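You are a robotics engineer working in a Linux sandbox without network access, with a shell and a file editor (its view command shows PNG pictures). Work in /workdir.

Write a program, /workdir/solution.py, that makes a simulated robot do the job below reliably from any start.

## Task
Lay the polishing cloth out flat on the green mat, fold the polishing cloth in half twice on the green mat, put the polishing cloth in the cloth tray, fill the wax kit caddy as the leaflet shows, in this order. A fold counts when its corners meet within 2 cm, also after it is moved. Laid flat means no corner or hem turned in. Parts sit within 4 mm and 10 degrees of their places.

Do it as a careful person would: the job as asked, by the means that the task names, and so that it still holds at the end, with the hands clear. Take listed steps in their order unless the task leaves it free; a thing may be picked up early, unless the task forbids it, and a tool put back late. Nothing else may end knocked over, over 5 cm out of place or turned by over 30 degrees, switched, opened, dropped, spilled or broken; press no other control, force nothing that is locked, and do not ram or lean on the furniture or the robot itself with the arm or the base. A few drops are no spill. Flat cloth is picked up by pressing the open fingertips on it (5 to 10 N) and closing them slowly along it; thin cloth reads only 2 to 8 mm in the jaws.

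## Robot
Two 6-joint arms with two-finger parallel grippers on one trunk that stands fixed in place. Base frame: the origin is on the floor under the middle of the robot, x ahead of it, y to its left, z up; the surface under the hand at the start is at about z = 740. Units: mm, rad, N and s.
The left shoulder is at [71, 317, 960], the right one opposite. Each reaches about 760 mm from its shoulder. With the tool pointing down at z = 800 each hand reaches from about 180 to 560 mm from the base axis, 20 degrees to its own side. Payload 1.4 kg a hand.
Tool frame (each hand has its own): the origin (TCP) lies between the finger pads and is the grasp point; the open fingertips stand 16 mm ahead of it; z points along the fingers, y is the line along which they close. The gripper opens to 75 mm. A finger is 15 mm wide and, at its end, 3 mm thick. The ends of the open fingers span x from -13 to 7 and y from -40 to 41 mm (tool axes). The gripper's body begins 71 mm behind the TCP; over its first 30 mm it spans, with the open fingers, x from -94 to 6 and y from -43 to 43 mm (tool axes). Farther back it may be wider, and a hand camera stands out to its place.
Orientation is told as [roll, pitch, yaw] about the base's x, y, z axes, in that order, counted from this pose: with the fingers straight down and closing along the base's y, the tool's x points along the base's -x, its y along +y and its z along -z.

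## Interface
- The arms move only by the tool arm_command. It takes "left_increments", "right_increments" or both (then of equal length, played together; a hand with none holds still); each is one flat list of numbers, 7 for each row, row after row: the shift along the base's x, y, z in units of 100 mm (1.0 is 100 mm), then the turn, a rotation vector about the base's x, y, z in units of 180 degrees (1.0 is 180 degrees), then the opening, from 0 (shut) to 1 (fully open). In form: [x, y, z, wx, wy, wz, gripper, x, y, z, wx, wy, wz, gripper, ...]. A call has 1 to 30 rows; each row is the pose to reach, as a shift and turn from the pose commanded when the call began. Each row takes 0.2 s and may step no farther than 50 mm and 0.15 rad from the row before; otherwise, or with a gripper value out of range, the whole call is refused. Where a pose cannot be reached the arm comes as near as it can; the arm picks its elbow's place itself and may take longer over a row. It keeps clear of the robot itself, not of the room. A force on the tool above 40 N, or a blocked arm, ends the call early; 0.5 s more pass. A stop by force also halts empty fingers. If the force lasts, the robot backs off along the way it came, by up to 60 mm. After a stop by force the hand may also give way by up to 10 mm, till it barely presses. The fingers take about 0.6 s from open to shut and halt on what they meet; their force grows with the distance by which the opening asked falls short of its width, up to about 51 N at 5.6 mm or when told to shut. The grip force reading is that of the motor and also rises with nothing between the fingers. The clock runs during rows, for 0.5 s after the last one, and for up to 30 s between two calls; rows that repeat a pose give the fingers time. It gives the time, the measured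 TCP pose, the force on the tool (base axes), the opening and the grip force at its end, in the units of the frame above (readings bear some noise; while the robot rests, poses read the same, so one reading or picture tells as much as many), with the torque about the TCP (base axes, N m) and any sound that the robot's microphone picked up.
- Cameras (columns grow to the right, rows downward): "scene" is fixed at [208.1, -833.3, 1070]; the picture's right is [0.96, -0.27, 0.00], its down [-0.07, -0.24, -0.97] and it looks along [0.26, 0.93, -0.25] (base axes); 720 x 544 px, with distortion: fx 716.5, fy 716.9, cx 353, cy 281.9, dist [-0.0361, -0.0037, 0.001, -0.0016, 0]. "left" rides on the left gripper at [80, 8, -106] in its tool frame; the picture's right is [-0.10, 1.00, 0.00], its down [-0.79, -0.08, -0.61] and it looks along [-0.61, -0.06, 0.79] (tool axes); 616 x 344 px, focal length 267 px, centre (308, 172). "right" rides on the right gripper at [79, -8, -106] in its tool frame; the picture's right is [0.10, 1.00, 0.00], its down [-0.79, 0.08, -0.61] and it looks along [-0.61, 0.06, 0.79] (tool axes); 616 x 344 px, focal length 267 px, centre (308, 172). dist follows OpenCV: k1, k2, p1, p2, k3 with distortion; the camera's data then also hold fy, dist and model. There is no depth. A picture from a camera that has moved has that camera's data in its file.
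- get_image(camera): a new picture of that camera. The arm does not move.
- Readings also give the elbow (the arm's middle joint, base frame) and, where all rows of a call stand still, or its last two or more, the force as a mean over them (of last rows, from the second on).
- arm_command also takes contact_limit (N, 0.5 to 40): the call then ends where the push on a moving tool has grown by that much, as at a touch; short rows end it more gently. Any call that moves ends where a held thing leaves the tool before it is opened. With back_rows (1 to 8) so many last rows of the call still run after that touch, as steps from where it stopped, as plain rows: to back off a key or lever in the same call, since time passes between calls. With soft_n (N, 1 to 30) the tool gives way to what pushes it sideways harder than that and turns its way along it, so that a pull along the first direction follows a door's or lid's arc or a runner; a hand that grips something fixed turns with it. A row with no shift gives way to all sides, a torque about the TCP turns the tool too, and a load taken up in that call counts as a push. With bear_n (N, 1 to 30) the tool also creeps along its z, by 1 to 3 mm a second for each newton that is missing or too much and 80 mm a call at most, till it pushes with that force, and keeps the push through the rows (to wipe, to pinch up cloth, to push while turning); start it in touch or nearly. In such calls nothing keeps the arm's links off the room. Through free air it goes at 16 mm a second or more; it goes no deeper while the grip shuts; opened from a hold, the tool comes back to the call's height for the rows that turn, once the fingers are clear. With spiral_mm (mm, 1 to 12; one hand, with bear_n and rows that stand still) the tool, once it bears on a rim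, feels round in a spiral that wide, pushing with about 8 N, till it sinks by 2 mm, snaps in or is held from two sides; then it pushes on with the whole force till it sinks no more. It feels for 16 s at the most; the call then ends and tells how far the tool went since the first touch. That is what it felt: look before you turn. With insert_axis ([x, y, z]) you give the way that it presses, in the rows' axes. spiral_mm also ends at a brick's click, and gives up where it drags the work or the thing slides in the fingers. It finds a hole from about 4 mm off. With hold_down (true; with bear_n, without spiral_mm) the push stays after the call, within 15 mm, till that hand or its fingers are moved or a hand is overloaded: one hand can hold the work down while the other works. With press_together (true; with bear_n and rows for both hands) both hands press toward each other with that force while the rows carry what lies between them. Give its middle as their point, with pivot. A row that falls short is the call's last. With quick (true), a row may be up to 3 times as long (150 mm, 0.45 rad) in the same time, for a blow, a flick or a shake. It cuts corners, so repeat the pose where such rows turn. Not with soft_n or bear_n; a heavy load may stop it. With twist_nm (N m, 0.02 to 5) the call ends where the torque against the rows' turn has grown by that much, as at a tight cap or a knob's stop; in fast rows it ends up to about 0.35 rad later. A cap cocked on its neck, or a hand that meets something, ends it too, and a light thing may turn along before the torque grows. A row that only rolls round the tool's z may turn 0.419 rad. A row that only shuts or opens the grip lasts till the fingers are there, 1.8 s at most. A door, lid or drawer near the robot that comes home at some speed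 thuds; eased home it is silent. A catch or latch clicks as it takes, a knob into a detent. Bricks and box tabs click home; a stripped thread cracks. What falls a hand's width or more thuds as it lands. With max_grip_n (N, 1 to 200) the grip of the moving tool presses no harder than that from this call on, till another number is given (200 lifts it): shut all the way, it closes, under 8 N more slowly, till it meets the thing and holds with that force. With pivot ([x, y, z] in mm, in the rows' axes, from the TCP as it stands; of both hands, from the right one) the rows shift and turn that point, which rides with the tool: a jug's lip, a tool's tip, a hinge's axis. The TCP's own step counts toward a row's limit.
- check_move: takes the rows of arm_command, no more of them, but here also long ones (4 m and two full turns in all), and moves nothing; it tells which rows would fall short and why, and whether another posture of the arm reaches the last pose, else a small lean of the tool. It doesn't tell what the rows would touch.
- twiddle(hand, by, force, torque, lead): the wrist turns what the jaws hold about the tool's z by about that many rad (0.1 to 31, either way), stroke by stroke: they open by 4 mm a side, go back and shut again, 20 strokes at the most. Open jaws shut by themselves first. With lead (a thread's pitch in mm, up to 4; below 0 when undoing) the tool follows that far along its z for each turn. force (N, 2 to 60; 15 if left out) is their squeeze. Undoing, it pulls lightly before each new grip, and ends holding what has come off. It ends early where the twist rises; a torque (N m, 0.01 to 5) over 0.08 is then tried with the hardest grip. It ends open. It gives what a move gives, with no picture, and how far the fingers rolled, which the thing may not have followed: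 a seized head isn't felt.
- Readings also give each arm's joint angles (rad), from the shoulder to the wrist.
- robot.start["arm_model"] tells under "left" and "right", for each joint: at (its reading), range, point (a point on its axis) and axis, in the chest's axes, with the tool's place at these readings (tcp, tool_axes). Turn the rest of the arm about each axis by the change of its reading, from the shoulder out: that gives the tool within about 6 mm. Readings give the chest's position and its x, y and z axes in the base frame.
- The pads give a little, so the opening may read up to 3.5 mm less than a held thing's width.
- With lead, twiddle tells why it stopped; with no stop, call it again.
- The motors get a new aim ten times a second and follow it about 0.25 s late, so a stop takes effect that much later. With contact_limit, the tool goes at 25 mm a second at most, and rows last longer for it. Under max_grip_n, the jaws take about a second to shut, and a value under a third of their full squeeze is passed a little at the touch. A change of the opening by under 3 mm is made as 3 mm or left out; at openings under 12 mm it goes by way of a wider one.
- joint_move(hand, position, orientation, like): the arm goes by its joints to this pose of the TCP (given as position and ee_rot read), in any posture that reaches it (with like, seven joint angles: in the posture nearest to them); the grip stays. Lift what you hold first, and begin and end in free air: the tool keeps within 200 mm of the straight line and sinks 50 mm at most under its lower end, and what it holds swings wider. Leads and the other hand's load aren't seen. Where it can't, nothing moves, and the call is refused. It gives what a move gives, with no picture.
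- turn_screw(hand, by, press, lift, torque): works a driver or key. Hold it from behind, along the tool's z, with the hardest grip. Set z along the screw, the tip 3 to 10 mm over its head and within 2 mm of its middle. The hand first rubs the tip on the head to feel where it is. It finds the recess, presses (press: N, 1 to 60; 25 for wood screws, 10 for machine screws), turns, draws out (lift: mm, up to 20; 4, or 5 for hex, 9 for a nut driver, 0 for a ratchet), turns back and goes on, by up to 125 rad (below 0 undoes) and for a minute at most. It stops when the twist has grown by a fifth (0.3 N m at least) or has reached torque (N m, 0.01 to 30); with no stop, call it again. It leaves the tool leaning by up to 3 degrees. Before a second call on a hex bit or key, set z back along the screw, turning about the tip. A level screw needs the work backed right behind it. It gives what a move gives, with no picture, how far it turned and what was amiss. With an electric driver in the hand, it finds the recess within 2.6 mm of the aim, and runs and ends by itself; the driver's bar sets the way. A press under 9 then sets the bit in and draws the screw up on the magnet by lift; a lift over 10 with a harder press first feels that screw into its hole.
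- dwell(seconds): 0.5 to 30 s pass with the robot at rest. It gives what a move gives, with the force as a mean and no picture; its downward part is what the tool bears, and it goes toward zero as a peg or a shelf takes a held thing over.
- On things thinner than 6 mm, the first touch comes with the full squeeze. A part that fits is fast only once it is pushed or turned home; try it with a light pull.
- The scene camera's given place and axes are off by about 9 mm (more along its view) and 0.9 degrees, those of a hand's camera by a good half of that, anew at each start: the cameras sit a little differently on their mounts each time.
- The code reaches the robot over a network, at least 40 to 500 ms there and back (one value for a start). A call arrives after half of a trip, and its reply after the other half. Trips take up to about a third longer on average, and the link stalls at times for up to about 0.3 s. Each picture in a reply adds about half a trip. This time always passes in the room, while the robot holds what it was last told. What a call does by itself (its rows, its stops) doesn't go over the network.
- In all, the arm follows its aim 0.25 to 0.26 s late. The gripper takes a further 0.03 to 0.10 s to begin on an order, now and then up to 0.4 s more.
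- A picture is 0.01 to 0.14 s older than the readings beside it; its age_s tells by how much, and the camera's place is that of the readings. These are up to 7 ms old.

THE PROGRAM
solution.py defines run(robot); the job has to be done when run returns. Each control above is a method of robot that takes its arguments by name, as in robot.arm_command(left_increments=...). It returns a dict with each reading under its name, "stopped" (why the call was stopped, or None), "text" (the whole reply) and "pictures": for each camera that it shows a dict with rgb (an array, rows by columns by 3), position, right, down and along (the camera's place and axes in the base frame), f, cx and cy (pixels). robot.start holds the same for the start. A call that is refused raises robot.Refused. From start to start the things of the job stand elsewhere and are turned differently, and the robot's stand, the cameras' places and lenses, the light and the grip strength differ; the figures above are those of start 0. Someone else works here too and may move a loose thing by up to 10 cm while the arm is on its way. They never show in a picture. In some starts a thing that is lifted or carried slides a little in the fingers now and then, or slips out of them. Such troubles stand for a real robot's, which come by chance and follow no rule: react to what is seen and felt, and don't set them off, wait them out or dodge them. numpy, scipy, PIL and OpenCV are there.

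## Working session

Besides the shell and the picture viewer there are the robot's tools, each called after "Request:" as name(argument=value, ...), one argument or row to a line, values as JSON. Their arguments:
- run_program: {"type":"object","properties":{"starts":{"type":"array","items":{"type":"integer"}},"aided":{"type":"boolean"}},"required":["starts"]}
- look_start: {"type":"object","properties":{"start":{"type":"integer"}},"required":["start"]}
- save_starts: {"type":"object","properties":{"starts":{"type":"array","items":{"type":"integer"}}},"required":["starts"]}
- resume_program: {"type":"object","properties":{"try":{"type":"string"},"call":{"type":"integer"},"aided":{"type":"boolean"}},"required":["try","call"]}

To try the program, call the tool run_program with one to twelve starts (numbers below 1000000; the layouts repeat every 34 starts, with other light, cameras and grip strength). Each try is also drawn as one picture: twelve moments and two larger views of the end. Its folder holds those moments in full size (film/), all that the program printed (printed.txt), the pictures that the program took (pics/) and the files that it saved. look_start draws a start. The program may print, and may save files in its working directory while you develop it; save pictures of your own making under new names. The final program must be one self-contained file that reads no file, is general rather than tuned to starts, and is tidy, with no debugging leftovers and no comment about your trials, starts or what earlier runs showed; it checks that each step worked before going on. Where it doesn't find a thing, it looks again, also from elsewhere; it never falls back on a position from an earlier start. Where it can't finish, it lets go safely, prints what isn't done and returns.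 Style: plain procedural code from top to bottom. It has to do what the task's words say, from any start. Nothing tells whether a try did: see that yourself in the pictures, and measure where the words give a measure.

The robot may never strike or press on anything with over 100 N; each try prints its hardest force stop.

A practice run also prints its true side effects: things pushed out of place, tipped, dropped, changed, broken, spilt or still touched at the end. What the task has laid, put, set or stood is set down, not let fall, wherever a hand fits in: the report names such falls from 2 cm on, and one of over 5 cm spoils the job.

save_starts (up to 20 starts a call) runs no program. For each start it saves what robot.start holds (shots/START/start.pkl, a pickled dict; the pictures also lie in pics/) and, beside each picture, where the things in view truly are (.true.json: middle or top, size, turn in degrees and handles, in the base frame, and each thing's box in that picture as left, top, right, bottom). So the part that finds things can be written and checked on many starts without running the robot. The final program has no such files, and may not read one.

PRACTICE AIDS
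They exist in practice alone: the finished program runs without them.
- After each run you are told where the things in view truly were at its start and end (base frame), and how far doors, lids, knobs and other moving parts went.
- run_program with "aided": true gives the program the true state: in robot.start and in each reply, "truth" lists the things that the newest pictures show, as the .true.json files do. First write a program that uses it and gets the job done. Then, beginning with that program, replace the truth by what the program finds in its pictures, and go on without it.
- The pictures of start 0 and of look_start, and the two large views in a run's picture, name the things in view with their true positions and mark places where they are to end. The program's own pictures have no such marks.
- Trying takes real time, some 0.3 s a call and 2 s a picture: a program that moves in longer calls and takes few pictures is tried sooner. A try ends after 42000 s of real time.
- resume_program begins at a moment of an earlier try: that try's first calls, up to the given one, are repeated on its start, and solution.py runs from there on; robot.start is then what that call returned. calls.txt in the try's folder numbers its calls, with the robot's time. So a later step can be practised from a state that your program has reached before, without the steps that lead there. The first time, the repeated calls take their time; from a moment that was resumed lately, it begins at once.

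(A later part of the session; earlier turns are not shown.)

```bash
cd /workdir; cat src/p7_kit_sight.py
```

```text
# ---------------------------------------------------------------- seeing the wax kit, the tray and the leaflet

# Tones are log red/green, log green/blue and log brightness, counted from those of the table's wood.
PALETTE = {"wood": [(0, 0, 0), (0, 0, -0.5)], "brown": [(0.14, 0.09, -0.25), (0.15, 0.08, -1.05)],
           "grey": [(-0.15, -0.31, -0.8), (-0.11, -0.25, -0.25), (-0.07, -0.2, -1.2)], "white": [(-0.17, -0.32, 0.3)],
           "green": [(-0.31, -0.26, -0.46)], "teal": [(-0.55, -0.2, -0.4), (-0.3, -0.02, -0.4)],
           "red": [(0.85, -0.16, -0.5), (0.52, -0.1, -0.5)], "pink": [(0.62, -0.5, -0.64), (0.36, -0.38, -0.7)],
           "purple": [(0.33, -1.17, -0.45), (0.22, -0.85, -0.4)], "yellow": [(0.02, 0.36, 0), (0.1, 0.72, -0.6)],
           "blue": [(-0.47, -0.69, -0.2)], "orange": [(0.4, 0.31, -0.28), (0.33, 0.1, -0.1)]}

# The parts in the leaflet's order. hole: x, y and radius in the caddy; grip: the height, width and force with which it
# is held; weight in N; bands: radius, lower and upper end and colour of each cylinder, the most telling one first.
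KIT = {
    "polish bottle": {"hole": (-80.0, 30.0, 22.0), "grip": (109, 24, 40), "weight": 1.6,
                      "bands": [(21, 22, 88, "red"), (16, 88, 97, "red"), (12, 97, 115, "grey"), (21, 0, 22, "red")]},
    "glass rinse bottle": {"hole": (-20.0, 30.0, 20.0), "grip": (104, 24, 40), "weight": 1.2,
                           "bands": [(19, 22, 84, "teal"), (15, 84, 93, "teal"), (12, 93, 110, "white"), (19, 0, 22, "teal")]},
    "tire gel bottle": {"hole": (38.0, 30.0, 18.0), "grip": (95, 24, 40), "weight": 0.9,
                        "bands": [(12, 85, 100, "yellow"), (17, 22, 77, "grey"), (14, 77, 85, "grey"), (17, 0, 22, "grey")]},
    "detailing brush": {"hole": (88.0, 30.0, 10.2), "grip": (115, 24, 40), "weight": 0.2,
                        "bands": [(9, 26, 55, "purple"), (8.4, 55, 80, "purple"), (9.2, 80, 100, "purple"), (12, 100, 125, None),
                                  (9, 0, 26, "purple")]},
    "car wax tin": {"hole": (-74.0, -28.0, 28.0), "grip": (42, 56, 30), "weight": 0.8,
                    "bands": [(27, 0, 36, "yellow"), (28, 36, 46, "yellow")]},
    "buffing pad": {"hole": (4.0, -28.0, 24.0), "grip": (48, 21, 20), "weight": 0.1,
                    "bands": [(23, 0, 26, "grey"), (22.5, 26, 30, "grey"), (11, 30, 55, "grey")]},
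    "waxing pad": {"hole": (76.0, -28.0, 24.0), "grip": (48, 21, 20), "weight": 0.1,
                   "bands": [(23, 0, 26, "pink"), (22.5, 26, 30, "grey"), (11, 30, 55, "grey")]}}
BRUSH = "detailing brush"
SEARCH_ORDER = ("polish bottle", "glass rinse bottle", BRUSH, "car wax tin", "tire gel bottle", "waxing pad", "buffing pad")
CADDY_HALF, CADDY_TOP, HOLE_FLOOR, STAND_FLOOR = np.array([115.0, 66.0]), 770.0, 748.0, 744.0
TABLE_FRONT, TABLE_LEFT = -195.0, 675.0  # How far from the mat's middle a part can stand on the table.
KIT_MIDDLE, KIT_HALF = np.array([65.0, 380.0]), np.array([240.0, 260.0])  # The table beside the mat.
TRAY_HALF, TRAY_TOP = np.array([128.0, 113.0]), 768.0


def colour_shares(view):
    """How well each pixel matches each colour of the palette, from 0 to 1."""
    if "shares" not in view:
        red, green, blue = np.moveaxis(np.log(view["soft"]), -1, 0)
        tones = np.dstack([red - green, green - blue, np.log(view["soft"].mean(-1))])
        spots, wood = tones[::4, ::4][view["free"][::4, ::4] > 0], state["wood"][view["hand"]]
        for reach in (0.12, 0.08, 0.06):
            near = length(spots[:, :2] - wood[:2]) < reach
            wood = np.median(spots[near], 0) if near.mean() > 0.08 else wood
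        state["wood"][view["hand"]] = 0.8 * state["wood"][view["hand"]] + 0.2 * wood
        weights = np.array([1, 1, 0.2], np.float32)
        tones = ((tones - wood) * weights).astype(np.float32)
        distances = np.array([np.min([length(tones - np.float32(tone) * weights) for tone in PALETTE[colour]], 0) for colour in PALETTE])
        shares = np.exp((distances.min(0) - distances) / 0.025)
        warm, sunny, bright = np.moveaxis(tones / weights, -1, 0)
        view["shares"] = shares = dict(zip(PALETTE, shares / shares.sum(0)), dark=np.clip(-1.9 - bright / 0.3, 0, 1))
        gleam = np.clip((sunny - warm + 0.6 * np.minimum(bright, 0.25) - 0.11) / 0.06, 0, 1) * np.clip(bright / 0.05, 0, 1) * (warm > -0.12)
        shares["yellow"] = np.maximum(shares["yellow"], gleam)
    return view["shares"]


def best_fit(score, spread, rounds=9, count=60):
    """The numbers near zero that score best: random trials, drawn ever closer round the best ones."""
    random, middle, root = np.random.default_rng(0), np.zeros(len(spread)), np.diag(spread)
    for _ in range(rounds):
        trials = middle + random.normal(size=(count, len(spread))) @ root.T
        good = trials[np.argsort(-score(trials))[:count // 5]]
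        root = np.linalg.cholesky((good - middle).T @ (good - middle) / len(good) + 0.1 * root @ root.T)
        middle = good.mean(0)
    return middle


def colour_peaks(views, colour, z, radius, count):
    """The places at a height where the pictures show most of a colour."""
    cell, middle = 4.0, errors_of("mat")[:2]
    grid = table_grid(middle - (300, 600), middle + (520, 760), cell)
    points, total, number = at_height(grid, z), 0.0, 0.5
    for view in views:
        seen = sees(view, points)
        total, number = total + seen * sample(colour_shares(view)[colour], np.clip(project(view, points), -9, 9999)), number + seen
    blurred = [cv2.GaussianBlur(np.float32(total / number), (0, 0), size * radius / cell) for size in (0.5, 1.2)]
    score = (blurred[0] - blurred[1]) * (to_local("mat", grid)[..., 0] > TABLE_FRONT) * (to_local("mat", grid)[..., 1] < TABLE_LEFT)
    peaks = np.argwhere((score == cv2.dilate(score, np.ones((9, 9)))) & (score > 0.01))
    return grid[tuple(peaks[np.argsort(-score[tuple(peaks.T)])[:count]].T)]


def box_corners(half, top):
    return np.array(list(itertools.product((-half[0], half[0]), (-half[1], half[1]), (TABLE_Z, top))))


def find_solid(views, colours, corners, places, yaws):
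    """Place and turn of a convex thing of these colours, searched from some places and turns on; or None."""
    maps = [np.float32((2 * sum(colour_shares(view)[colour] for colour in colours) - 0.8) * view["free"])[::2, ::2] for view in views]

    def cover(poses):
        total, area = np.zeros(len(poses)), np.zeros(len(poses))
        points = at_height(poses, 0)[:, None] + corners @ np.swapaxes(turn(2, poses[:, 2]), 1, 2)
        for view, values in zip(views, maps):
            depth = (points - view["place"]) @ view["axes"][:, 2]
            for index, pixels in enumerate(project(view, points) / 2):
                if depth[index].min() > 40:
                    mask = cv2.fillConvexPoly(np.zeros(values.shape, np.uint8), cv2.convexHull(np.int32(pixels * 16)), 1, shift=4)
                    pixel_area = (2 * depth[index].mean() / view["f"]) ** 2
                    total[index] += pixel_area * cv2.mean(values, mask)[0] * cv2.countNonZero(mask)
                    area[index] += pixel_area * cv2.countNonZero(mask & view["free"][::2, ::2])
        return total, area

    size, starts = length(corners[:, :2]).max(), np.array([(*xy, yaw + errors_of("mat")[2]) for xy in places for yaw in yaws])
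    if not len(starts):
        return None
    start = starts[np.argmax(cover(starts)[0])]
    pose = start + best_fit(lambda changes: cover(start + changes)[0], (size / 6, size / 6, 10 * DEG), 9, 40)
    total, area = cover(pose[None])
    log("   solid", colours, to_local("mat", pose), "yaw %.1f" % (pose[2] / DEG), "match %.2f" % (total / area)[0], "area %.2f" % (area[0] / size ** 2))  #DEV
    return pose if total > 0.45 * area and area > 1.5 * size ** 2 else None


def find_tray(views):
    pose = find_solid(views, ["blue"], box_corners(TRAY_HALF, TRAY_TOP), colour_peaks(views, "blue", TRAY_TOP, 90, 3), np.arange(-30, 31, 15) * DEG)
    if pose is not None:
        state["fixtures"]["tray"] = (at_height(pose, (TABLE_Z + TRAY_TOP) / 2), turn(2, pose[2]), np.r_[TRAY_HALF, (TRAY_TOP - TABLE_Z) / 2])
    return pose is not None


def find_leaflet(views):
    """The leaflet leans back on a prop; both are kept as boards that the arms stay clear of."""
    corners = np.array([(x, y, z) for y in (-210, 210) for x, z in ((-96, TABLE_Z), (34, 1005), (96, TABLE_Z))])
    pose = find_solid(views, ["white", "grey"], corners, from_local("mat", table_grid((300, -150), (451, 201), 50).reshape(-1, 2)), np.array([-15, 0, 15]) * DEG)
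    if pose is not None:
        for name, low in (("leaflet", corners[0]), ("prop", corners[2])):
            edge = corners[1] - low
            state["fixtures"][name] = (at_height(pose, 0) + turn(2, pose[2]) @ ((low + edge / 2) * (1, 0, 1)),
                                       turn(2, pose[2]) @ turn(1, np.arctan2(edge[0], edge[2])), np.array([5, 214, length(edge) / 2 + 4]))
    return pose is not None


def under_leaflet(point):
    """Whether a point lies under the leaflet or behind it, where its drawings of the parts seem to be."""
    centre, axes, half = state["fixtures"]["leaflet"]
    return abs((point - centre) @ axes[:, 1]) < half[1] and (at_height(point, TABLE_Z) - centre) @ axes[:, 0] > -12


def bands_of(name):
    """The bands of a part, without what is sunk into the caddy."""
    sunk = CADDY_TOP - HOLE_FLOOR if name in state["seated"] else 0
    return [(radius, max(low, sunk), high, colour) for radius, low, high, colour in KIT[name]["bands"] if high > sunk]


def band_gaps(place, ways, name, feet, axes):
    """For each pose of a part and each ray: how far the ray passes outside of the part, and the band that it meets first."""
    radius, low, high = np.float32([band[:3] for band in bands_of(name)]).T[:, :, None, None]
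    origin, ways, axes = np.float32(place - feet), np.float32(ways), np.float32(axes)
    height, rise = np.sum(origin * axes, 1, keepdims=True), axes @ ways.T + 1e-6
    flat = np.maximum(1 - rise ** 2, 1e-5)
    closest = (height * rise - origin @ ways.T) / flat
    miss = np.maximum(np.sum(origin ** 2, 1, keepdims=True) - height ** 2 - flat * closest ** 2, 0)
    first, last = np.minimum((low - height) / rise, (high - height) / rise), np.maximum((low - height) / rise, (high - height) / rise)
    gaps = np.sqrt(miss + flat * (np.clip(closest, first, last) - closest) ** 2) - radius
    entry = np.where(gaps < 0, np.maximum(first, closest - np.sqrt(np.maximum(radius ** 2 - miss, 0) / flat)), np.inf)
    return gaps.min(0), entry.argmin(0)


def behind_parts(view, ways, ignore=()):
    """Whether these rays meet a known part."""
    hidden = np.zeros(len(ways), bool)
    for name, part in state["parts"].items():
        if name not in ignore:
            hidden |= band_gaps(view["place"], ways, name, part["foot"][None], part["axis"][None])[0][0] < 2.5
    return hidden


def part_patch(view, name, foot, axis, margin, most):
    """Rays through the pixels round a part, what each of them tells for each band, and the area that each stands for."""
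    pixels = table_grid((0, 0), view["free"].shape[::-1], 1)
    coarse = band_gaps(view["place"], unit(rays(view, pixels[::4, ::4])).reshape(-1, 3), name, foot[None], axis[None])[0]
    depth = (foot + 40 * axis - view["place"]) @ view["axes"][:, 2]
    near = cv2.resize(np.uint8(coarse < margin).reshape(pixels[::4, ::4].shape[:2]), None, fx=4, fy=4, interpolation=cv2.INTER_NEAREST)
    stride = max(1, int(np.sqrt(near.sum() / most) + 0.5))
    column, row = pixels[::stride, ::stride][(near & view["free"])[::stride, ::stride] * (depth > 30) > 0].T
    ways, shares = unit(rays(view, np.c_[column, row])), {colour: share[row, column] for colour, share in colour_shares(view).items()}
    pale = shares["grey"] + shares["white"]
    shares.update(grey=np.maximum(pale - 0.5 * shares["white"], shares["dark"] * (shares["wood"] + shares["yellow"])), white=pale,
                  red=shares["red"] + shares["pink"], pink=shares["pink"] + 0.5 * shares["red"])
    lettered = "bottle" in name or "tin" in name
    votes = np.array([0 * pale if colour is None else np.maximum(2 * shares[colour], 0.95 * lettered * pale) - 1
                      for _, _, _, colour in bands_of(name)])
    if foot[2] < HOLE_FLOOR + 3 and bands_of(name)[-1][1] == 0:
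        votes[-1] = np.maximum(votes[-1], 0)  # On the table, a bottle's foot mirrors the wood, and the brush's is in a hole.
    free = ~behind_parts(view, ways, (name,))
    return view["place"], ways[free], votes[:, free], (stride * depth / view["f"]) ** 2


def fit_part(views, name, foot, axis, shifts, turns=(), most=1500, pivot=None):
    """The pose near a guess at which a part fits the pictures best, and how well, from -1 to 1.

    shifts and turns are the vectors by which the guess may be off; it turns about the part's grip, or about the pivot's height.
    """
    shifts, turns, pivot = np.reshape(shifts, (-1, 3)), np.reshape(turns, (-1, 3)), pivot or KIT[name]["grip"][0]
    patches = [part_patch(view, name, foot, axis, 8 + 2 * length(shifts).max() + 150 * length(turns).max(initial=0), most) for view in views]
    patches = [patch for patch in patches if len(patch[1])]

    def poses(numbers):
        axes = spun(numbers[:, len(shifts):] @ turns) @ axis
        return foot + numbers[:, :len(shifts)] @ shifts + pivot * (axis - axes), axes

    def score(numbers):
        total = -2.0 * np.sum(numbers ** 2, 1)
        for place, ways, votes, area in patches:
            gaps, bands = band_gaps(place, ways, name, *poses(numbers))
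            total += area * np.sum((gaps < 0) * votes[bands, np.arange(len(ways))], 1)
        return total

    feet, axes = poses(best_fit(score, np.ones(len(shifts) + len(turns)), 5 + len(shifts) + len(turns), 20 + 10 * len(shifts))[None])
    whole, own, halo = np.zeros(2), np.zeros(2), np.zeros(2)
    telling = np.array([band[3] == bands_of(name)[0][3] for band in bands_of(name)])
    for place, ways, votes, area in patches:
        gaps, bands = (result[0] for result in band_gaps(place, ways, name, feet, axes))
        inside, ring = (gaps < 0) * votes[bands, np.arange(len(ways))], (gaps > 3) & (gaps < 8)
        whole += area * np.sum([inside, np.abs(inside)], 1)
        own += area * np.sum([inside, np.abs(inside)] * telling[bands], 1)
        halo += area * np.sum([ring & (votes[0] > 0.6), ring], 1)
    match = min(whole[0] / (whole[1] + 150), own[0] / (own[1] + 50) + 0.3 + (bands_of(name)[0][3] == "grey")) - halo[0] / (halo[1] + 1)
    return feet[0], axes[0], match


def note_part(name, foot, axis=UP):
    state["parts"][name] = {"foot": foot, "axis": axis}
    if name == BRUSH and foot[2] == STAND_FLOOR:
        state["fixtures"]["stand"] = (at_height(foot, TABLE_Z + 15), np.eye(3), np.array([32, 32, 15.0]))


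def astray_poses(views, name):
    """Guesses for a part that has fallen: on the caddy, in its hole, jammed in its mouth, or lying."""
    radius, low, high, colour = KIT[name]["bands"][0]
    middle, widest = (low + high) / 2, max(band[0] for band in KIT[name]["bands"])
    poses = [(at_height(xy, CADDY_TOP), UP) for xy in colour_peaks(views, colour, CADDY_TOP + middle, radius, 4)
             if box_distance(at_height(xy, CADDY_TOP), state["fixtures"]["caddy"]) < 5]
    ways = at_height(heading(np.arange(6) * np.pi / 3), 0)
    poses += [(at_height(hole_of(name), HOLE_FLOOR), UP)]
    poses += [(at_height(hole_of(name), CADDY_TOP - 8), unit(UP + 0.35 * way)) for way in ways if name != BRUSH]
    for rest in (TABLE_Z, CADDY_TOP - 5):
        poses += [(at_height(xy, rest + widest) - middle * way, way) for xy in colour_peaks(views, colour, rest + widest, radius, 3) for way in ways
                  if (box_distance(at_height(xy, CADDY_TOP), state["fixtures"]["caddy"]) < 5) == (rest > TABLE_Z)]
    return poses


def free_turns(axis, angle):
    """The turns by which the guess of a part that does not stand upright may be off."""
    sideways = unit(np.cross(UP, axis))
    return [] if axis[2] == 1 else [angle * np.cross(axis, sideways), angle * sideways * max(axis[2], 0.3)]


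def find_leaning_brush(views):
    """The brush's foot is so narrow that it can topple in its hole. Tells whether the pictures show it so."""
    fits = [fit_part(views, BRUSH, at_height(hole_of(BRUSH), HOLE_FLOOR + 8) - 8 * axis, axis, 1.5 * np.eye(3)[:2], free_turns(axis, 0.07), 500, 8)
            for axis in unit(UP + 0.47 * at_height(heading(np.arange(10) * np.pi / 5), 0))]
    foot, axis, match = max(fits, key=lambda fit: fit[2] - (fit[1][2] < np.cos(33 * DEG)))
    log("   leaning brush", "match %.2f" % match, "lean %.1f" % (np.arccos(axis[2]) / DEG), to_local("caddy", foot + 62.5 * axis) - KIT[BRUSH]["hole"][:2])  #DEV
    if match > 0.45 and np.cos(33 * DEG) < axis[2] < np.cos(10 * DEG):
        note_part(BRUSH, foot, axis)
        return True
    return False


def find_part(views, name, fallen=False):
    """Search the pictures for a part that stands on the table, or that may have fallen. A doubtful find is kept as a hint."""
    radius, low, high, colour = KIT[name]["bands"][0]
    rest, middle = STAND_FLOOR if name == BRUSH else TABLE_Z, (low + high) / 2
    state["parts"].pop(name, None)
    if name == BRUSH and fallen and find_leaning_brush(views):
        return True
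    if name == "buffing pad" and "waxing pad" not in state["parts"]:
        return False  # From above the pads look alike, so the pink one has to be known first.
    poses = [(at_height(xy, rest), UP) for xy in colour_peaks(views, colour, rest + middle, radius, 8 if colour == "grey" else 4)]
    fits = [fit_part(views, name, foot, axis, 12 * np.eye(3)[:2], free_turns(axis, 0.25), 400)
            for foot, axis in poses + (astray_poses(views, name) if fallen else [])]
    fits = [(match - 0.05 * (axis[2] < 1), foot, axis) for foot, axis, match in fits if not under_leaflet(foot + middle * axis)
            and all(part_distance(foot + middle * axis, other, part["foot"], part["axis"]) > 5 for other, part in state["parts"].items())]
    log("   part", name, [(round(float(match), 2), to_local("mat", foot).round().tolist(), int(foot[2]), round(float(axis[2]), 2)) for match, foot, axis in sorted(fits, key=lambda fit: -fit[0])[:3]])  #DEV
    match, foot, axis = max(fits, key=lambda fit: fit[0], default=(-1, None, None))
    if match > 0.45:
        note_part(name, foot, axis)
    elif match > -0.3:
        state["hints"][name] = foot[:2]
    return match > 0.45


def caddy_outline(view):
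    """Points on the holes' rims and on the caddy's outline as the view has it, each with a point on its lighter side."""
    points, lighter = [], []
    for x, y, radius in (part["hole"] for part in KIT.values()):
        out = heading(np.linspace(0, 2 * np.pi, int(1.2 * radius) + 6, endpoint=False))
        points.append(at_height((x, y) + radius * out, CADDY_TOP))
        lighter.append(out)
    for out in heading(np.arange(4) * np.pi / 2):
        reach, width = np.abs(out) @ CADDY_HALF, np.abs(across(out)) @ CADDY_HALF
        side = reach * out + np.arange(6 - width, width - 5, 7.0)[:, None] * across(out)
        points.append(at_height(side, TABLE_Z if to_local("caddy", view["place"]) @ out > reach else CADDY_TOP))
        lighter.append(np.tile(out, (len(side), 1)))
    points, lighter = np.vstack(points), np.vstack(lighter)
    return [at_height(from_local("caddy", points[:, :2] + shift), points[:, 2]) for shift in (0, lighter)]


def caddy_edges(view, reach):
    """The caddy's outline points for which the picture has an edge within reach, that edge's pixels and normals, and their share."""
    points, beside = caddy_outline(view)
    shown = sees(view, points) & ~behind_parts(view, unit(points - view["place"]))
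    points, beside = points[shown], beside[shown]
    pixels = project(view, points)
    along = unit(project(view, points + np.cross(UP, beside - points)) - pixels)
    normals = across(along) * np.sign(np.sum(across(along) * (project(view, beside) - pixels), 1))[:, None]
    steps = np.arange(-reach - 1, reach + 1.01, 0.25)
    shade = np.log(sample(view["soft"], pixels[:, None] + steps[:, None] * normals[:, None]).sum(-1))
    rise = shade[:, 8:] - shade[:, :-8]
    pixels = pixels + steps[4:-4][np.argmax(rise - 0.004 * np.abs(steps[4:-4]), 1)][:, None] * normals
    brown = np.maximum(*[sample(colour_shares(view)["brown"], pixels + step * normals) for step in (-2.5, 2.5)])
    found = (rise.max(1) > 0.1) & (brown > 0.5)
    return points[found], pixels[found], normals[found], found.sum() / max(len(found), 60)


def register_on_caddy(view, least=0.43, reach=6):
    """Correct a picture's camera and the caddy's place by the caddy's edges. Tells whether they are where they were expected."""
    kept = state["estimate"].copy(), state["doubt"].copy(), view["place"], view["axes"]
    for reach, gates in ((reach, (reach, reach / 2)), (2.5, (2.5, 1.2))):
        points, pixels, normals, _ = caddy_edges(view, reach)
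        local = at_height(to_local("caddy", points), points[:, 2])
        state["estimate"], state["doubt"], view["place"], view["axes"] = kept[0].copy(), kept[1].copy(), *kept[2:]
        points = at_height(from_local("caddy", local[:, :2]), local[:, 2])
        if not register(view, "caddy", lambda moved: np.sum((project(moved, points) - pixels) * normals, 1), (8, *gates)):
            break
    else:
        log("    caddy share %.2f" % caddy_edges(view, 1)[3])  #DEV
        if caddy_edges(view, 1)[3] > least:
            note_caddy()
            return True
    state["estimate"], state["doubt"], view["place"], view["axes"] = kept
    return False


def hole_of(name):
    return from_local("caddy", KIT[name]["hole"][:2])


def note_caddy():
    state["fixtures"]["caddy"] = (at_height(errors_of("caddy"), (TABLE_Z + CADDY_TOP) / 2), turn(2, errors_of("caddy")[2]),
                                  np.r_[CADDY_HALF, (CADDY_TOP - TABLE_Z) / 2])
    for name in state["seated"]:
        note_part(name, at_height(hole_of(name), HOLE_FLOOR))


def find_caddy(views):
    """Search the pictures for the caddy; its holes tell which way round it stands."""
    pose = find_solid(views, ["brown"], box_corners(CADDY_HALF, CADDY_TOP), colour_peaks(views, "brown", CADDY_TOP, 66, 6), np.arange(0, 180, 15) * DEG)
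    if pose is None:
        return False
    tried = []
    for view, yaw in itertools.product(views, (0, np.pi)):
        place_target("caddy", pose + (0, 0, yaw), (5, 5, 2 * DEG))
        note_caddy()
        tried.append((len(caddy_edges(view, 3)[0]), yaw, view))
    for _, yaw, view in sorted(tried, key=lambda trial: -trial[0])[:4]:
        place_target("caddy", pose + (0, 0, yaw), (5, 5, 2 * DEG))
        note_caddy()
        if register_on_caddy(view, 0.6):
            return True
    return False


def survey_kit(names, caddy, middle, half, fallen=False):
    """Look over a patch of the table till these parts, and the caddy if asked for, are found. Gives what is still missing."""
    points = middle + table_grid(-half, half + 1, 40).reshape(-1, 2)
    views, shown, missing = [], np.zeros(len(points)), [name for name in SEARCH_ORDER if name in names] + ["caddy"] * caddy
    state["floor"], state["hints"] = 960.0, {}
    for number in range(11):
        hinted = [name for name in missing if name in state["hints"] and number % 2]
        if hinted:
            hint = state["hints"].pop(hinted[number // 2 % len(hinted)])
            wanted, places = hint + table_grid((-30, -30), (31, 31), 30).reshape(-1, 2), hint + 230 * heading(np.arange(7) * 0.9)
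            wish = at_height(places[np.argsort(np.abs(length(places - SHOULDER["left"][:2]) - 330))[number // 2 % 3]], 1060)
        else:
            wanted = points[shown == shown.min()]
            wanted = wanted[length(wanted - wanted[np.argmax(length(wanted - middle))]) < 380]
            wish = at_height(wanted.mean(0) + 110 * heading(np.pi + 2.4 * (number // 3)), 1170)
        views = views[-4:] + [look_from("left", np.vstack([at_height(wanted, z) for z in (TABLE_Z, 840)]), wish, FULL_OPENING)]
        register_on_mat(views[-1])
        shown += (sees(views[-1], at_height(points, TABLE_Z)) & sees(views[-1], at_height(points, 840))) + 0.3 * (length(points[:, None] - wanted).min(1) == 0)
        if np.mean(shown >= 1) > 0.85 or number >= 3:
            missing = [name for name in missing if not (find_caddy(views) if name == "caddy" else find_part(views, name, fallen))]
            missing = [name for name in missing if name not in hinted or not find_part(views[-1:], name, fallen)]
        if not missing:
            break
    return missing


def survey_room(views):
    """Find the leaflet, the tray and the kit, so that the arms can keep clear of them."""
    behind = at_height(from_local("mat", table_grid((250, -250), (351, 251), 100).reshape(-1, 2)), 870)
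    for back in (0, 80, 160):
        if find_leaflet(views):
            break
        views.append(look_from(near_hand(), behind, mat_points()[8] + (-100 - back, 0, 420), FULL_OPENING))
    else:
        raise GiveUp("the leaflet was not found")
    survey_tray()
    park("right")
    missing = survey_kit(KIT, True, from_local("mat", KIT_MIDDLE), KIT_HALF)
    log("MISSING", missing)  #DEV


def survey_tray():
    views, middle = [], at_height(from_local("mat", (0, -355)), TRAY_TOP)
    for reach, back in ((140, 60), (200, 130), (260, 0)):
        views.append(look_from("right", middle + box_corners((reach, reach), TRAY_TOP) * (1, 1, 0), middle + (-back, 0, 420), FULL_OPENING))
        register_on_mat(views[-1])
        if find_tray(views):
            return
    raise GiveUp("the cloth tray was not found")
```

```bash
cd /workdir; cat src/p8_kit.py
```

```text
# ---------------------------------------------------------------- filling the caddy

GRIP_POINT = np.array([-2.0, 0.0, 8.0])
HOVER, LIFT = 60.0, 54.0


def onto(first, second):
    """The least turn that takes one direction to another."""
    return spun(unit(np.cross(first, second)) * np.arccos(np.clip(first @ second, -1, 1)))


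def grip_costs(name, positions, axes, moves, least):
    """What it costs to hold these poses, each drawn back along the tool, raised and opened as the moves say."""
    cost = np.zeros(len(axes))
    for back, rise, opening in moves:
        q = motor_angles("left", positions - back * axes[..., 2] + rise * UP, axes)
        spare, gap = slack(q), np.full(len(q), -99.0)
        usable = (spare > 0) & np.isfinite(cost)
        gap[usable] = clearance("left", q[usable], opening, (name,))
        cost += np.where(gap > least, (np.maximum(16 - gap, 0) / 5) ** 2 + 4 * np.maximum(3 - gap, 0) + (np.maximum(0.12 - spare, 0) / 0.1) ** 2, np.inf)
    return cost + np.nan_to_num(q[:, 4] ** 2 + 0.2 * q[:, 5] ** 2)


def loose_opening(name):
    return max(KIT[name]["grip"][1], 24) + 9.0


def best_seat(name, foot, axis):
    """How to set a part into its hole when its foot and axis lie so in the tool's frame.

    Gives the cost, the tool's axes, and how deep the hand can take the foot between the other parts.
    """
    level = tool_turn(0.0, np.arctan2(-axis[0], -axis[2]))
    axes, options = turn(2, np.arange(0, 360, 7.5) * DEG) @ onto(level @ axis, UP) @ level, []
    for short in (0.0, 8.0, 15.0):
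        cost = grip_costs(name, at_height(hole_of(name), HOLE_FLOOR) - axes @ foot, axes,
                          [(0, rise, loose_opening(name)) for rise in (short, (short + LIFT) / 2, LIFT)], -5)
        options.append((cost.min() + 0.6 * short, axes[np.argmin(cost)], HOLE_FLOOR + short))
        if cost.min() < 5:
            break
    return min(options, key=lambda option: option[0])


def best_grip(name):
    """The pose in which to take a part so that it can also be set into its hole; or None."""
    part, (height, width, _) = state["parts"][name], KIT[name]["grip"]
    options, opening = [], min(width + 22, FULL_OPENING)
    moves = (0, 0, opening), (HOVER / 2, 0, opening), (HOVER, 0, opening), (0, LIFT, width)
    for least in (2, -10):
        for tilt in np.arange(-35, 81, 7) * DEG:
            axes = onto(UP, part["axis"]) @ tool_turn(np.arange(0, 360, 10) * DEG, tilt)
            positions = part["foot"] + height * part["axis"] - axes @ GRIP_POINT
            cost, axis = grip_costs(name, positions, axes, moves, least), tool_turn(0.0, tilt)[2]
            if np.isfinite(cost.min()):
                total = cost.min() + best_seat(name, GRIP_POINT - height * axis, axis)[0] + ((tilt - 8 * DEG) / (20 * DEG)) ** 2
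                options.append((total, positions[np.argmin(cost)], axes[np.argmin(cost)]))
        total, position, axes = min(options, key=lambda option: option[0], default=(np.inf, None, None))
        log("GRIP", name, "cost %.1f" % total, None if axes is None else ("tilt", int(np.arcsin(-axes[:, 0] @ part["axis"]) / DEG), "clear", int(clearance("left", motor_angles("left", position, axes), width + 22, (name,)))))  #DEV
        if np.isfinite(total):
            return position, axes
    return None


def in_jaws(name):
    return abs(jaw_width("left") - KIT[name]["grip"][1]) < 8


def take_part(name):
    """Go over a part, look where it is now, grip it and lift it. Gives its foot and axis in the tool's frame; or None."""
    height, width, force = KIT[name]["grip"]
    opening = min(width + 22, FULL_OPENING)
    for _ in range(3):
        grip, part = best_grip(name), state["parts"][name]
        if grip is None or not travel("left", motor_angles("left", grip[0] - HOVER * grip[1][:, 2], grip[1]), opening):
            return None
        foot, axis, match = fit_part([look("left")], name, part["foot"], part["axis"], 6 * np.eye(3)[:2], free_turns(part["axis"], 0.06))
        log("SEEN", name, "match %.2f" % match, "shift", foot - part["foot"])  #DEV
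        if match < 0.45:
            return None
        note_part(name, foot, axis)
        if length(foot - part["foot"]) < 7:
            break
    axes = onto(part["axis"], axis) @ grip[1]
    position = foot + height * axis - axes @ GRIP_POINT
    slide("left", position - 25 * axes[:, 2], axes, 18)
    slide("left", position, axes, 10)
    settle(["left"])
    reached, reached_axes = tool_pose("left")
    held_foot, held_axis = (foot - reached) @ reached_axes * (1, 0, 1), axis @ reached_axes
    play({}, {"left": 0.0}, rest=5, max_grip_n=force)
    log("GRIPPED", name, "width", jaw_width("left"), "force", state["reading"]["left_grip_force"], "off", (reached - position) @ axes)  #DEV
    state["load"]["left"] = KIT[name]["weight"], held_foot + 0.45 * height * held_axis
    if in_jaws(name) and slide("left", position + LIFT * (axis if axis[2] > 0.7 else UP), axes, 14) and in_jaws(name):
        return see_held(look("left"), name, held_foot, held_axis)
    state["load"].clear()
    play({}, {"left": opening}, rest=2)
    slide("left", goal_pose("left")[0] - HOVER * axes[:, 2] * (goal_pose("left")[0][2] < position[2] + 20))
    return None


def held_points(name, foot, axis):
    """Points on a held part, in the tool's frame."""
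    rim = at_height(heading(np.arange(8) * np.pi / 4), 0) @ onto(UP, axis).T
    radius, top = max(band[0] for band in KIT[name]["bands"]), KIT[name]["grip"][0]
    return np.vstack([foot + height * axis + radius * rim for height in np.arange(0, top, 25)] + [foot])


def see_held(view, name, foot, axis):
    """How a held part lies in the tool's frame now, for it may have slid in the fingers."""
    tool = view["axes"] @ camera_pose("left", np.zeros(3), np.eye(3))[1].T
    position, ahead = view["place"] - camera_pose("left", np.zeros(3), tool)[0], np.cross((0, 1, 0), axis)
    if "pad" in name:  # The fingers squeeze a pad out of round, so the rays are stretched by as much.
        stretch = np.eye(3) + np.clip(22 / max(view["opening"], 1) - 1, 0, 0.5) * np.outer(tool[:, 1], tool[:, 1])
        view = dict(view, place=position + stretch @ (view["place"] - position), axes=stretch @ view["axes"], shares=colour_shares(view))

    def fit(along, scale):
        seen_foot, seen_axis, match = fit_part([view], name, position + tool @ foot, tool @ axis,
                                               np.array([along * axis, 2 * scale * ahead, (0, 1, 0)]) @ tool.T,
                                               np.array([(0, 3 * scale, 0), ahead]) @ tool.T * DEG)
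        log("HELD", name, "match %.2f" % match, "foot shift", (seen_foot - position) @ tool - foot, "along %.1f" % (((seen_foot - position) @ tool - foot) @ axis), "turn", np.cross(axis, seen_axis @ tool) / DEG)  #DEV
        return (seen_foot - position) @ tool, seen_axis @ tool, match

    for scale in (1, 3):
        seen = fit(3 * scale, scale)
        if seen[2] > 0.55:
            if "pad" not in name or length(seen[0] - foot) > 6:
                foot, axis, _ = seen if abs((seen[0] - foot) @ axis) > 5 else fit(0.1, scale)
            break
    note_part(name, position + tool @ foot, tool @ axis)
    return foot, axis


def foot_place(foot):
    position, axes = tool_pose("left")
    return position + axes @ foot


def leant_rows(axes, foot, spots, leans):
    """Postures that hold a part's foot at these spots while its top leans by these level vectors."""
    turned = spun(np.cross(UP, at_height(leans, 0))) @ axes
    return motor_angles("left", spots - turned @ foot, turned)


def best_lean(name, axes, foot, axis, tried):
    """Which way, and how far, a part can lean over its hole; ways that have been tried are avoided."""
    ways, shares = combinations(np.arange(24) * 15 * DEG, np.array([1, 0.75, 0.5, 0.3]))
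    leans = np.clip(3.8 / KIT[name]["hole"][2], 11 * DEG, 20 * DEG) * shares[:, None] * heading(ways)
    q = leant_rows(axes, foot, at_height(hole_of(name), CADDY_TOP - 4), np.vstack([leans, [0, 0]]))
    position, tool = true_pose("left", q)
    load = position[:, None] + held_points(name, foot, axis) @ np.swapaxes(tool, 1, 2)
    gap = np.fmin(clearance("left", q, KIT[name]["grip"][1], (name,)), room_distance(load, (name, "caddy")).min(1))
    cost = 4 * (1 - shares) + np.maximum(min(6, gap[-1]) - gap[:-1], 0) + 100 * (slack(q[:-1]) < 0.025) + 0.5 * np.abs(heading(ways) @ axes[:2, 0])
    return leans[np.argmin(cost + sum(1.5 * np.maximum(heading(ways) @ unit(lean) + 0.3, 0) for lean in tried))]


def sink_part(name, axes, foot, lean, lowest):
    """Dip the low edge of a leaning part into its hole, slide it to the wall, set it upright and lower it.

    The arm only pushes lightly, so that the hole can guide the foot. Tells whether it has come down.
    """
    hole, way = hole_of(name), unit(lean)

    def follow(stops, counts, trim):
        """Each stop gives the foot's shift along and across the lean, its height, the share of the lean, and the push forward and down."""
        along, aside, z, share, forward, down = between(np.array(stops, float), np.interp(np.arange(sum(counts)) + 1, np.cumsum((0,) + counts), np.arange(len(stops)))).T
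        q = leant_rows(axes, foot, at_height(hole + np.outer(along, way) + np.outer(aside, across(way)), z), np.outer(share, lean))
        done = not np.isnan(q).any() and play({"left": q + trim + yielding("left", q, at_height(np.outer(forward, way), -down), foot)})
        log("SINK", name, "foot", to_local("caddy", foot_place(foot)) - KIT[name]["hole"][:2], "z %.1f" % foot_place(foot)[2], "lean", lean / DEG)  #DEV
        return done

    over = (-4.5, 0, CADDY_TOP + KIT[name]["hole"][2] * length(lean) + 6, 1, 0, 0)
    if not follow([(0, 0, HOLE_FLOOR + LIFT, 0, 0, 0), over], (5,), 0):
        return False
    trim, entered = 0.7 * (state["goal"]["left"] - read_angles("left")), (0, 0, CADDY_TOP - 7, 0, 0, 1.6)
    touch = CADDY_TOP - 1
    stops = [over, (-4.5, 0, touch, 1, 0, 0), (-4.5, 0, touch, 1, 0, 1.3), (-4.5, 3, touch, 1, 0, 1.3), (-4, -3, touch, 1, 0, 1.3),
             (-3, 0, touch, 1, 0.4, 1.3), (3, 0, touch - 2, 1, 1.1, 1.3), (2, 0, touch - 4, 0, 0.6, 1.3), entered]
    if not follow(stops, (3, 1, 1, 2, 1, 4, 5, 2), trim) or foot_place(foot)[2] > CADDY_TOP - 5:
        return False
    down = (0, 0, lowest, 0, 0, 1.5 * (lowest == HOLE_FLOOR))
    if follow([entered, down], (4,), trim) and foot_place(foot)[2] > lowest + 4:
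        follow([down] + [(0, 0, lowest, share, 0, 2.0) for share in (0.3, -0.3, 0)], (2, 3, 2), trim)
    return foot_place(foot)[2] < max(CADDY_TOP - 11, lowest + 3)


def release_part(name, position, axes):
    """Stop pushing, open the fingers as far as there is room, and draw the hand up to a pose."""
    q, loose = read_angles("left"), loose_opening(name)
    opening = max([loose] + [width for width in (loose + 5, loose + 10) if clearance("left", q, width, (name,)) > 3])
    state["load"].clear()
    play({"left": q}, {"left": [0.0, opening]}, rest=3)
    rows = line_rows("left", q, goal_pose("left")[0] + 24 * UP, goal_pose("left")[1], 12)
    play({"left": np.vstack([rows, line_rows("left", rows[-1], position, axes, 15)])})


def balance_brush(view, axes, grip):
    """Bring the point at which the brush is held right over its hole, so that it stays upright on its narrow foot."""
    register_on_caddy(view)
    log("BALANCE off", to_local("caddy", foot_place(grip)) - KIT[BRUSH]["hole"][:2], "z", foot_place(grip)[2], "turn", turn_between(axes, tool_pose("left")[1]) / DEG)  #DEV
    over = at_height(hole_of(BRUSH), foot_place(grip)[2] - 0.5)
    play({"left": np.linspace(read_angles("left"), motor_angles("left", over - axes @ grip, axes), 4)[1:]})
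    settle(["left"], 1.0, 3)
    log("BALANCE then", to_local("caddy", foot_place(grip)) - KIT[BRUSH]["hole"][:2], "z", foot_place(grip)[2], "turn", turn_between(axes, tool_pose("left")[1]) / DEG)  #DEV
    look("left")  #DEV


def seat_part(name, foot, axis):
    """Carry a held part over its hole, look at both, set it in and let go; if it won't go in, it is still held.

    The camera tells least well how far ahead the foot is, so further tries search along that line.
    """
    trusted, tried = False, []
    for _ in range(10):
        cost, axes, lowest = best_seat(name, foot, axis)
        over = leant_rows(axes, foot, at_height(hole_of(name), HOLE_FLOOR + LIFT), np.zeros(2))
        if not np.isfinite(cost) or not travel("left", over, 0.0, (name,), 30, held_points(name, foot, axis)) or not in_jaws(name):
            return False
        view = look("left")
        foot, seen_axis = see_held(view, name, foot, axis)
        axes, axis = onto(axes @ seen_axis, UP) @ axes, seen_axis
        if not register_on_caddy(view) and not trusted:
            trusted = look_for_caddy(name, foot, axis)
            continue
        guess = foot + (0, -7, 7, 0, -14, 14)[len(tried) % 6] * np.cross((0, 1, 0), axis)
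        tried.append(best_lean(name, axes, guess, axis, tried))
        above = at_height(hole_of(name), HOLE_FLOOR + LIFT) - axes @ guess
        if sink_part(name, axes, guess, tried[-1], lowest):
            state["seated"].append(name)
            view = look("left")
            low = foot_place(see_held(view, name, foot, axis)[0] + guess - foot)
            log("LOW", name, low[:2] - hole_of(name), low[2])  #DEV
            if low[2] < max(CADDY_TOP - 6, lowest + 4) and length(low[:2] - hole_of(name)) < 14:
                if name == BRUSH:
                    balance_brush(view, axes, foot + KIT[name]["grip"][0] * axis)
                release_part(name, above, axes)
                note_caddy()
                return True
            state["seated"].remove(name)
        if not in_jaws(name):
            return False
        slide("left", above, axes, 12)
    return False


def stand_aside(name, foot, axis):
    """Stand a held part on a free spot of the table and let go of it."""
    spots = table_grid((-120, 0), (241, 601), 60).reshape(-1, 2)
    spots = at_height(from_local("mat", spots), np.where(np.all(np.abs(spots) < MAT_HALF, 1), MAT_Z, TABLE_Z))
    spots = spots[room_distance(spots + 20 * UP, (name,)) > 45]
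    level = tool_turn(0.0, np.arctan2(-axis[0], -axis[2]))
    for spot in sorted(spots, key=lambda spot: length(spot - foot_place(foot))):
        axes = turn(2, np.arange(0, 360, 15) * DEG) @ onto(level @ axis, UP) @ level
        cost = grip_costs(name, spot - axes @ foot, axes, [(0, rise, loose_opening(name)) for rise in (0, 50)], 8)
        axes = axes[np.argmin(cost)]
        if np.isfinite(cost.min()) and travel("left", leant_rows(axes, foot, spot + 50 * UP, np.zeros(2)), 0.0, (name,), 30,
                                              held_points(name, foot, axis)):
            slide("left", spot - 2 * UP - axes @ foot, axes, 8)
            release_part(name, spot + 50 * UP - axes @ foot, axes)
            note_part(name, spot)
            return
    raise GiveUp("the %s could not be set down" % name)


def look_for_caddy(name, foot, axis):
    """Look at the caddy from high up, with a part in the hand, and search for it if it has been moved."""
    views, points = [], at_height(from_local("caddy", box_corners(CADDY_HALF, CADDY_TOP)[:, :2]), CADDY_TOP)
    state["floor"] = 1030.0
    for wish in ((-150, 0, 400), (-80, 120, 400), (-80, -120, 400)):
        q = viewpoint("left", points, points.mean(0) + wish, jaw_width("left"), (name,))
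        if q is not None and travel("left", q, 0.0, (name,), 30, held_points(name, foot, axis)):
            views.append(look("left"))
            see_held(views[-1], name, foot, axis)
            if register_on_caddy(views[-1]) or find_caddy(views):
                return True
    return False


def is_seated(name):
    """Whether pictures, from where the hand is and if in doubt from the sides, show a part upright on the floor of its hole.

    If not, the part no longer counts as seated, and its place is known only if it is the brush and has merely toppled.
    """
    views = []
    for wish in (None, (-190, 0, 280), (-60, 190, 280), (-60, -190, 280)):
        floor = at_height(hole_of(name), HOLE_FLOOR)
        state["floor"] = 930.0
        view = look("left") if wish is None else look_from("left", floor + box_corners((50, 50), 850) - TABLE_Z * UP, floor + wish, FULL_OPENING)
        if register_on_caddy(view) or wish is None or find_caddy([view]):
            floor, views = at_height(hole_of(name), HOLE_FLOOR), views[-1:] + [view]
            for shown in (views, views[1:]):
                foot, _, match = fit_part(shown, name, floor, UP, np.diag([1.5, 1.5, 6.0]))
                log("SEATED", name, "match %.2f" % match, "off", foot - floor)  #DEV
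                if match > 0.45 and length(foot[:2] - floor[:2]) < 6 and abs(foot[2] - floor[2]) < 7:
                    return True
            if name == BRUSH and len(views) > 1 and find_leaning_brush(views):
                break
    else:
        del state["parts"][name]
    state["seated"].remove(name)
    return False


def put_in(name):
    """Set one part into its hole. If it is not where it was, it is searched for again."""
    near = from_local("mat", KIT_MIDDLE)
    for _ in range(7):
        if name not in state["parts"] and survey_kit([name], False, near, np.array([150, 150]), True):
            if survey_kit([name], False, from_local("mat", KIT_MIDDLE), KIT_HALF, True):
                continue
        near, held = state["parts"][name]["foot"][:2], take_part(name)
        log("TAKEN", name, held is not None)  #DEV
        if held is not None and seat_part(name, *held):
            if is_seated(name):
                return
            near = hole_of(name)
        elif held is not None and in_jaws(name):
            stand_aside(name, *see_held(look("left"), name, *held))
        else:
            log("FAILED", name, state.pop("stopped", None), jaw_width("left"))  #DEV
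            state["load"].clear()
            del state["parts"][name]
            near = (near + goal_pose("left")[0][:2]) / 2
    raise GiveUp("the %s is not in the caddy" % name)


def fill_caddy():
    """Set the parts into their holes in the leaflet's order; the brush is looked at again at the end, as it topples easily."""
    park("right")
    for name in KIT:
        put_in(name)
    if not is_seated(BRUSH):
        put_in(BRUSH)
```

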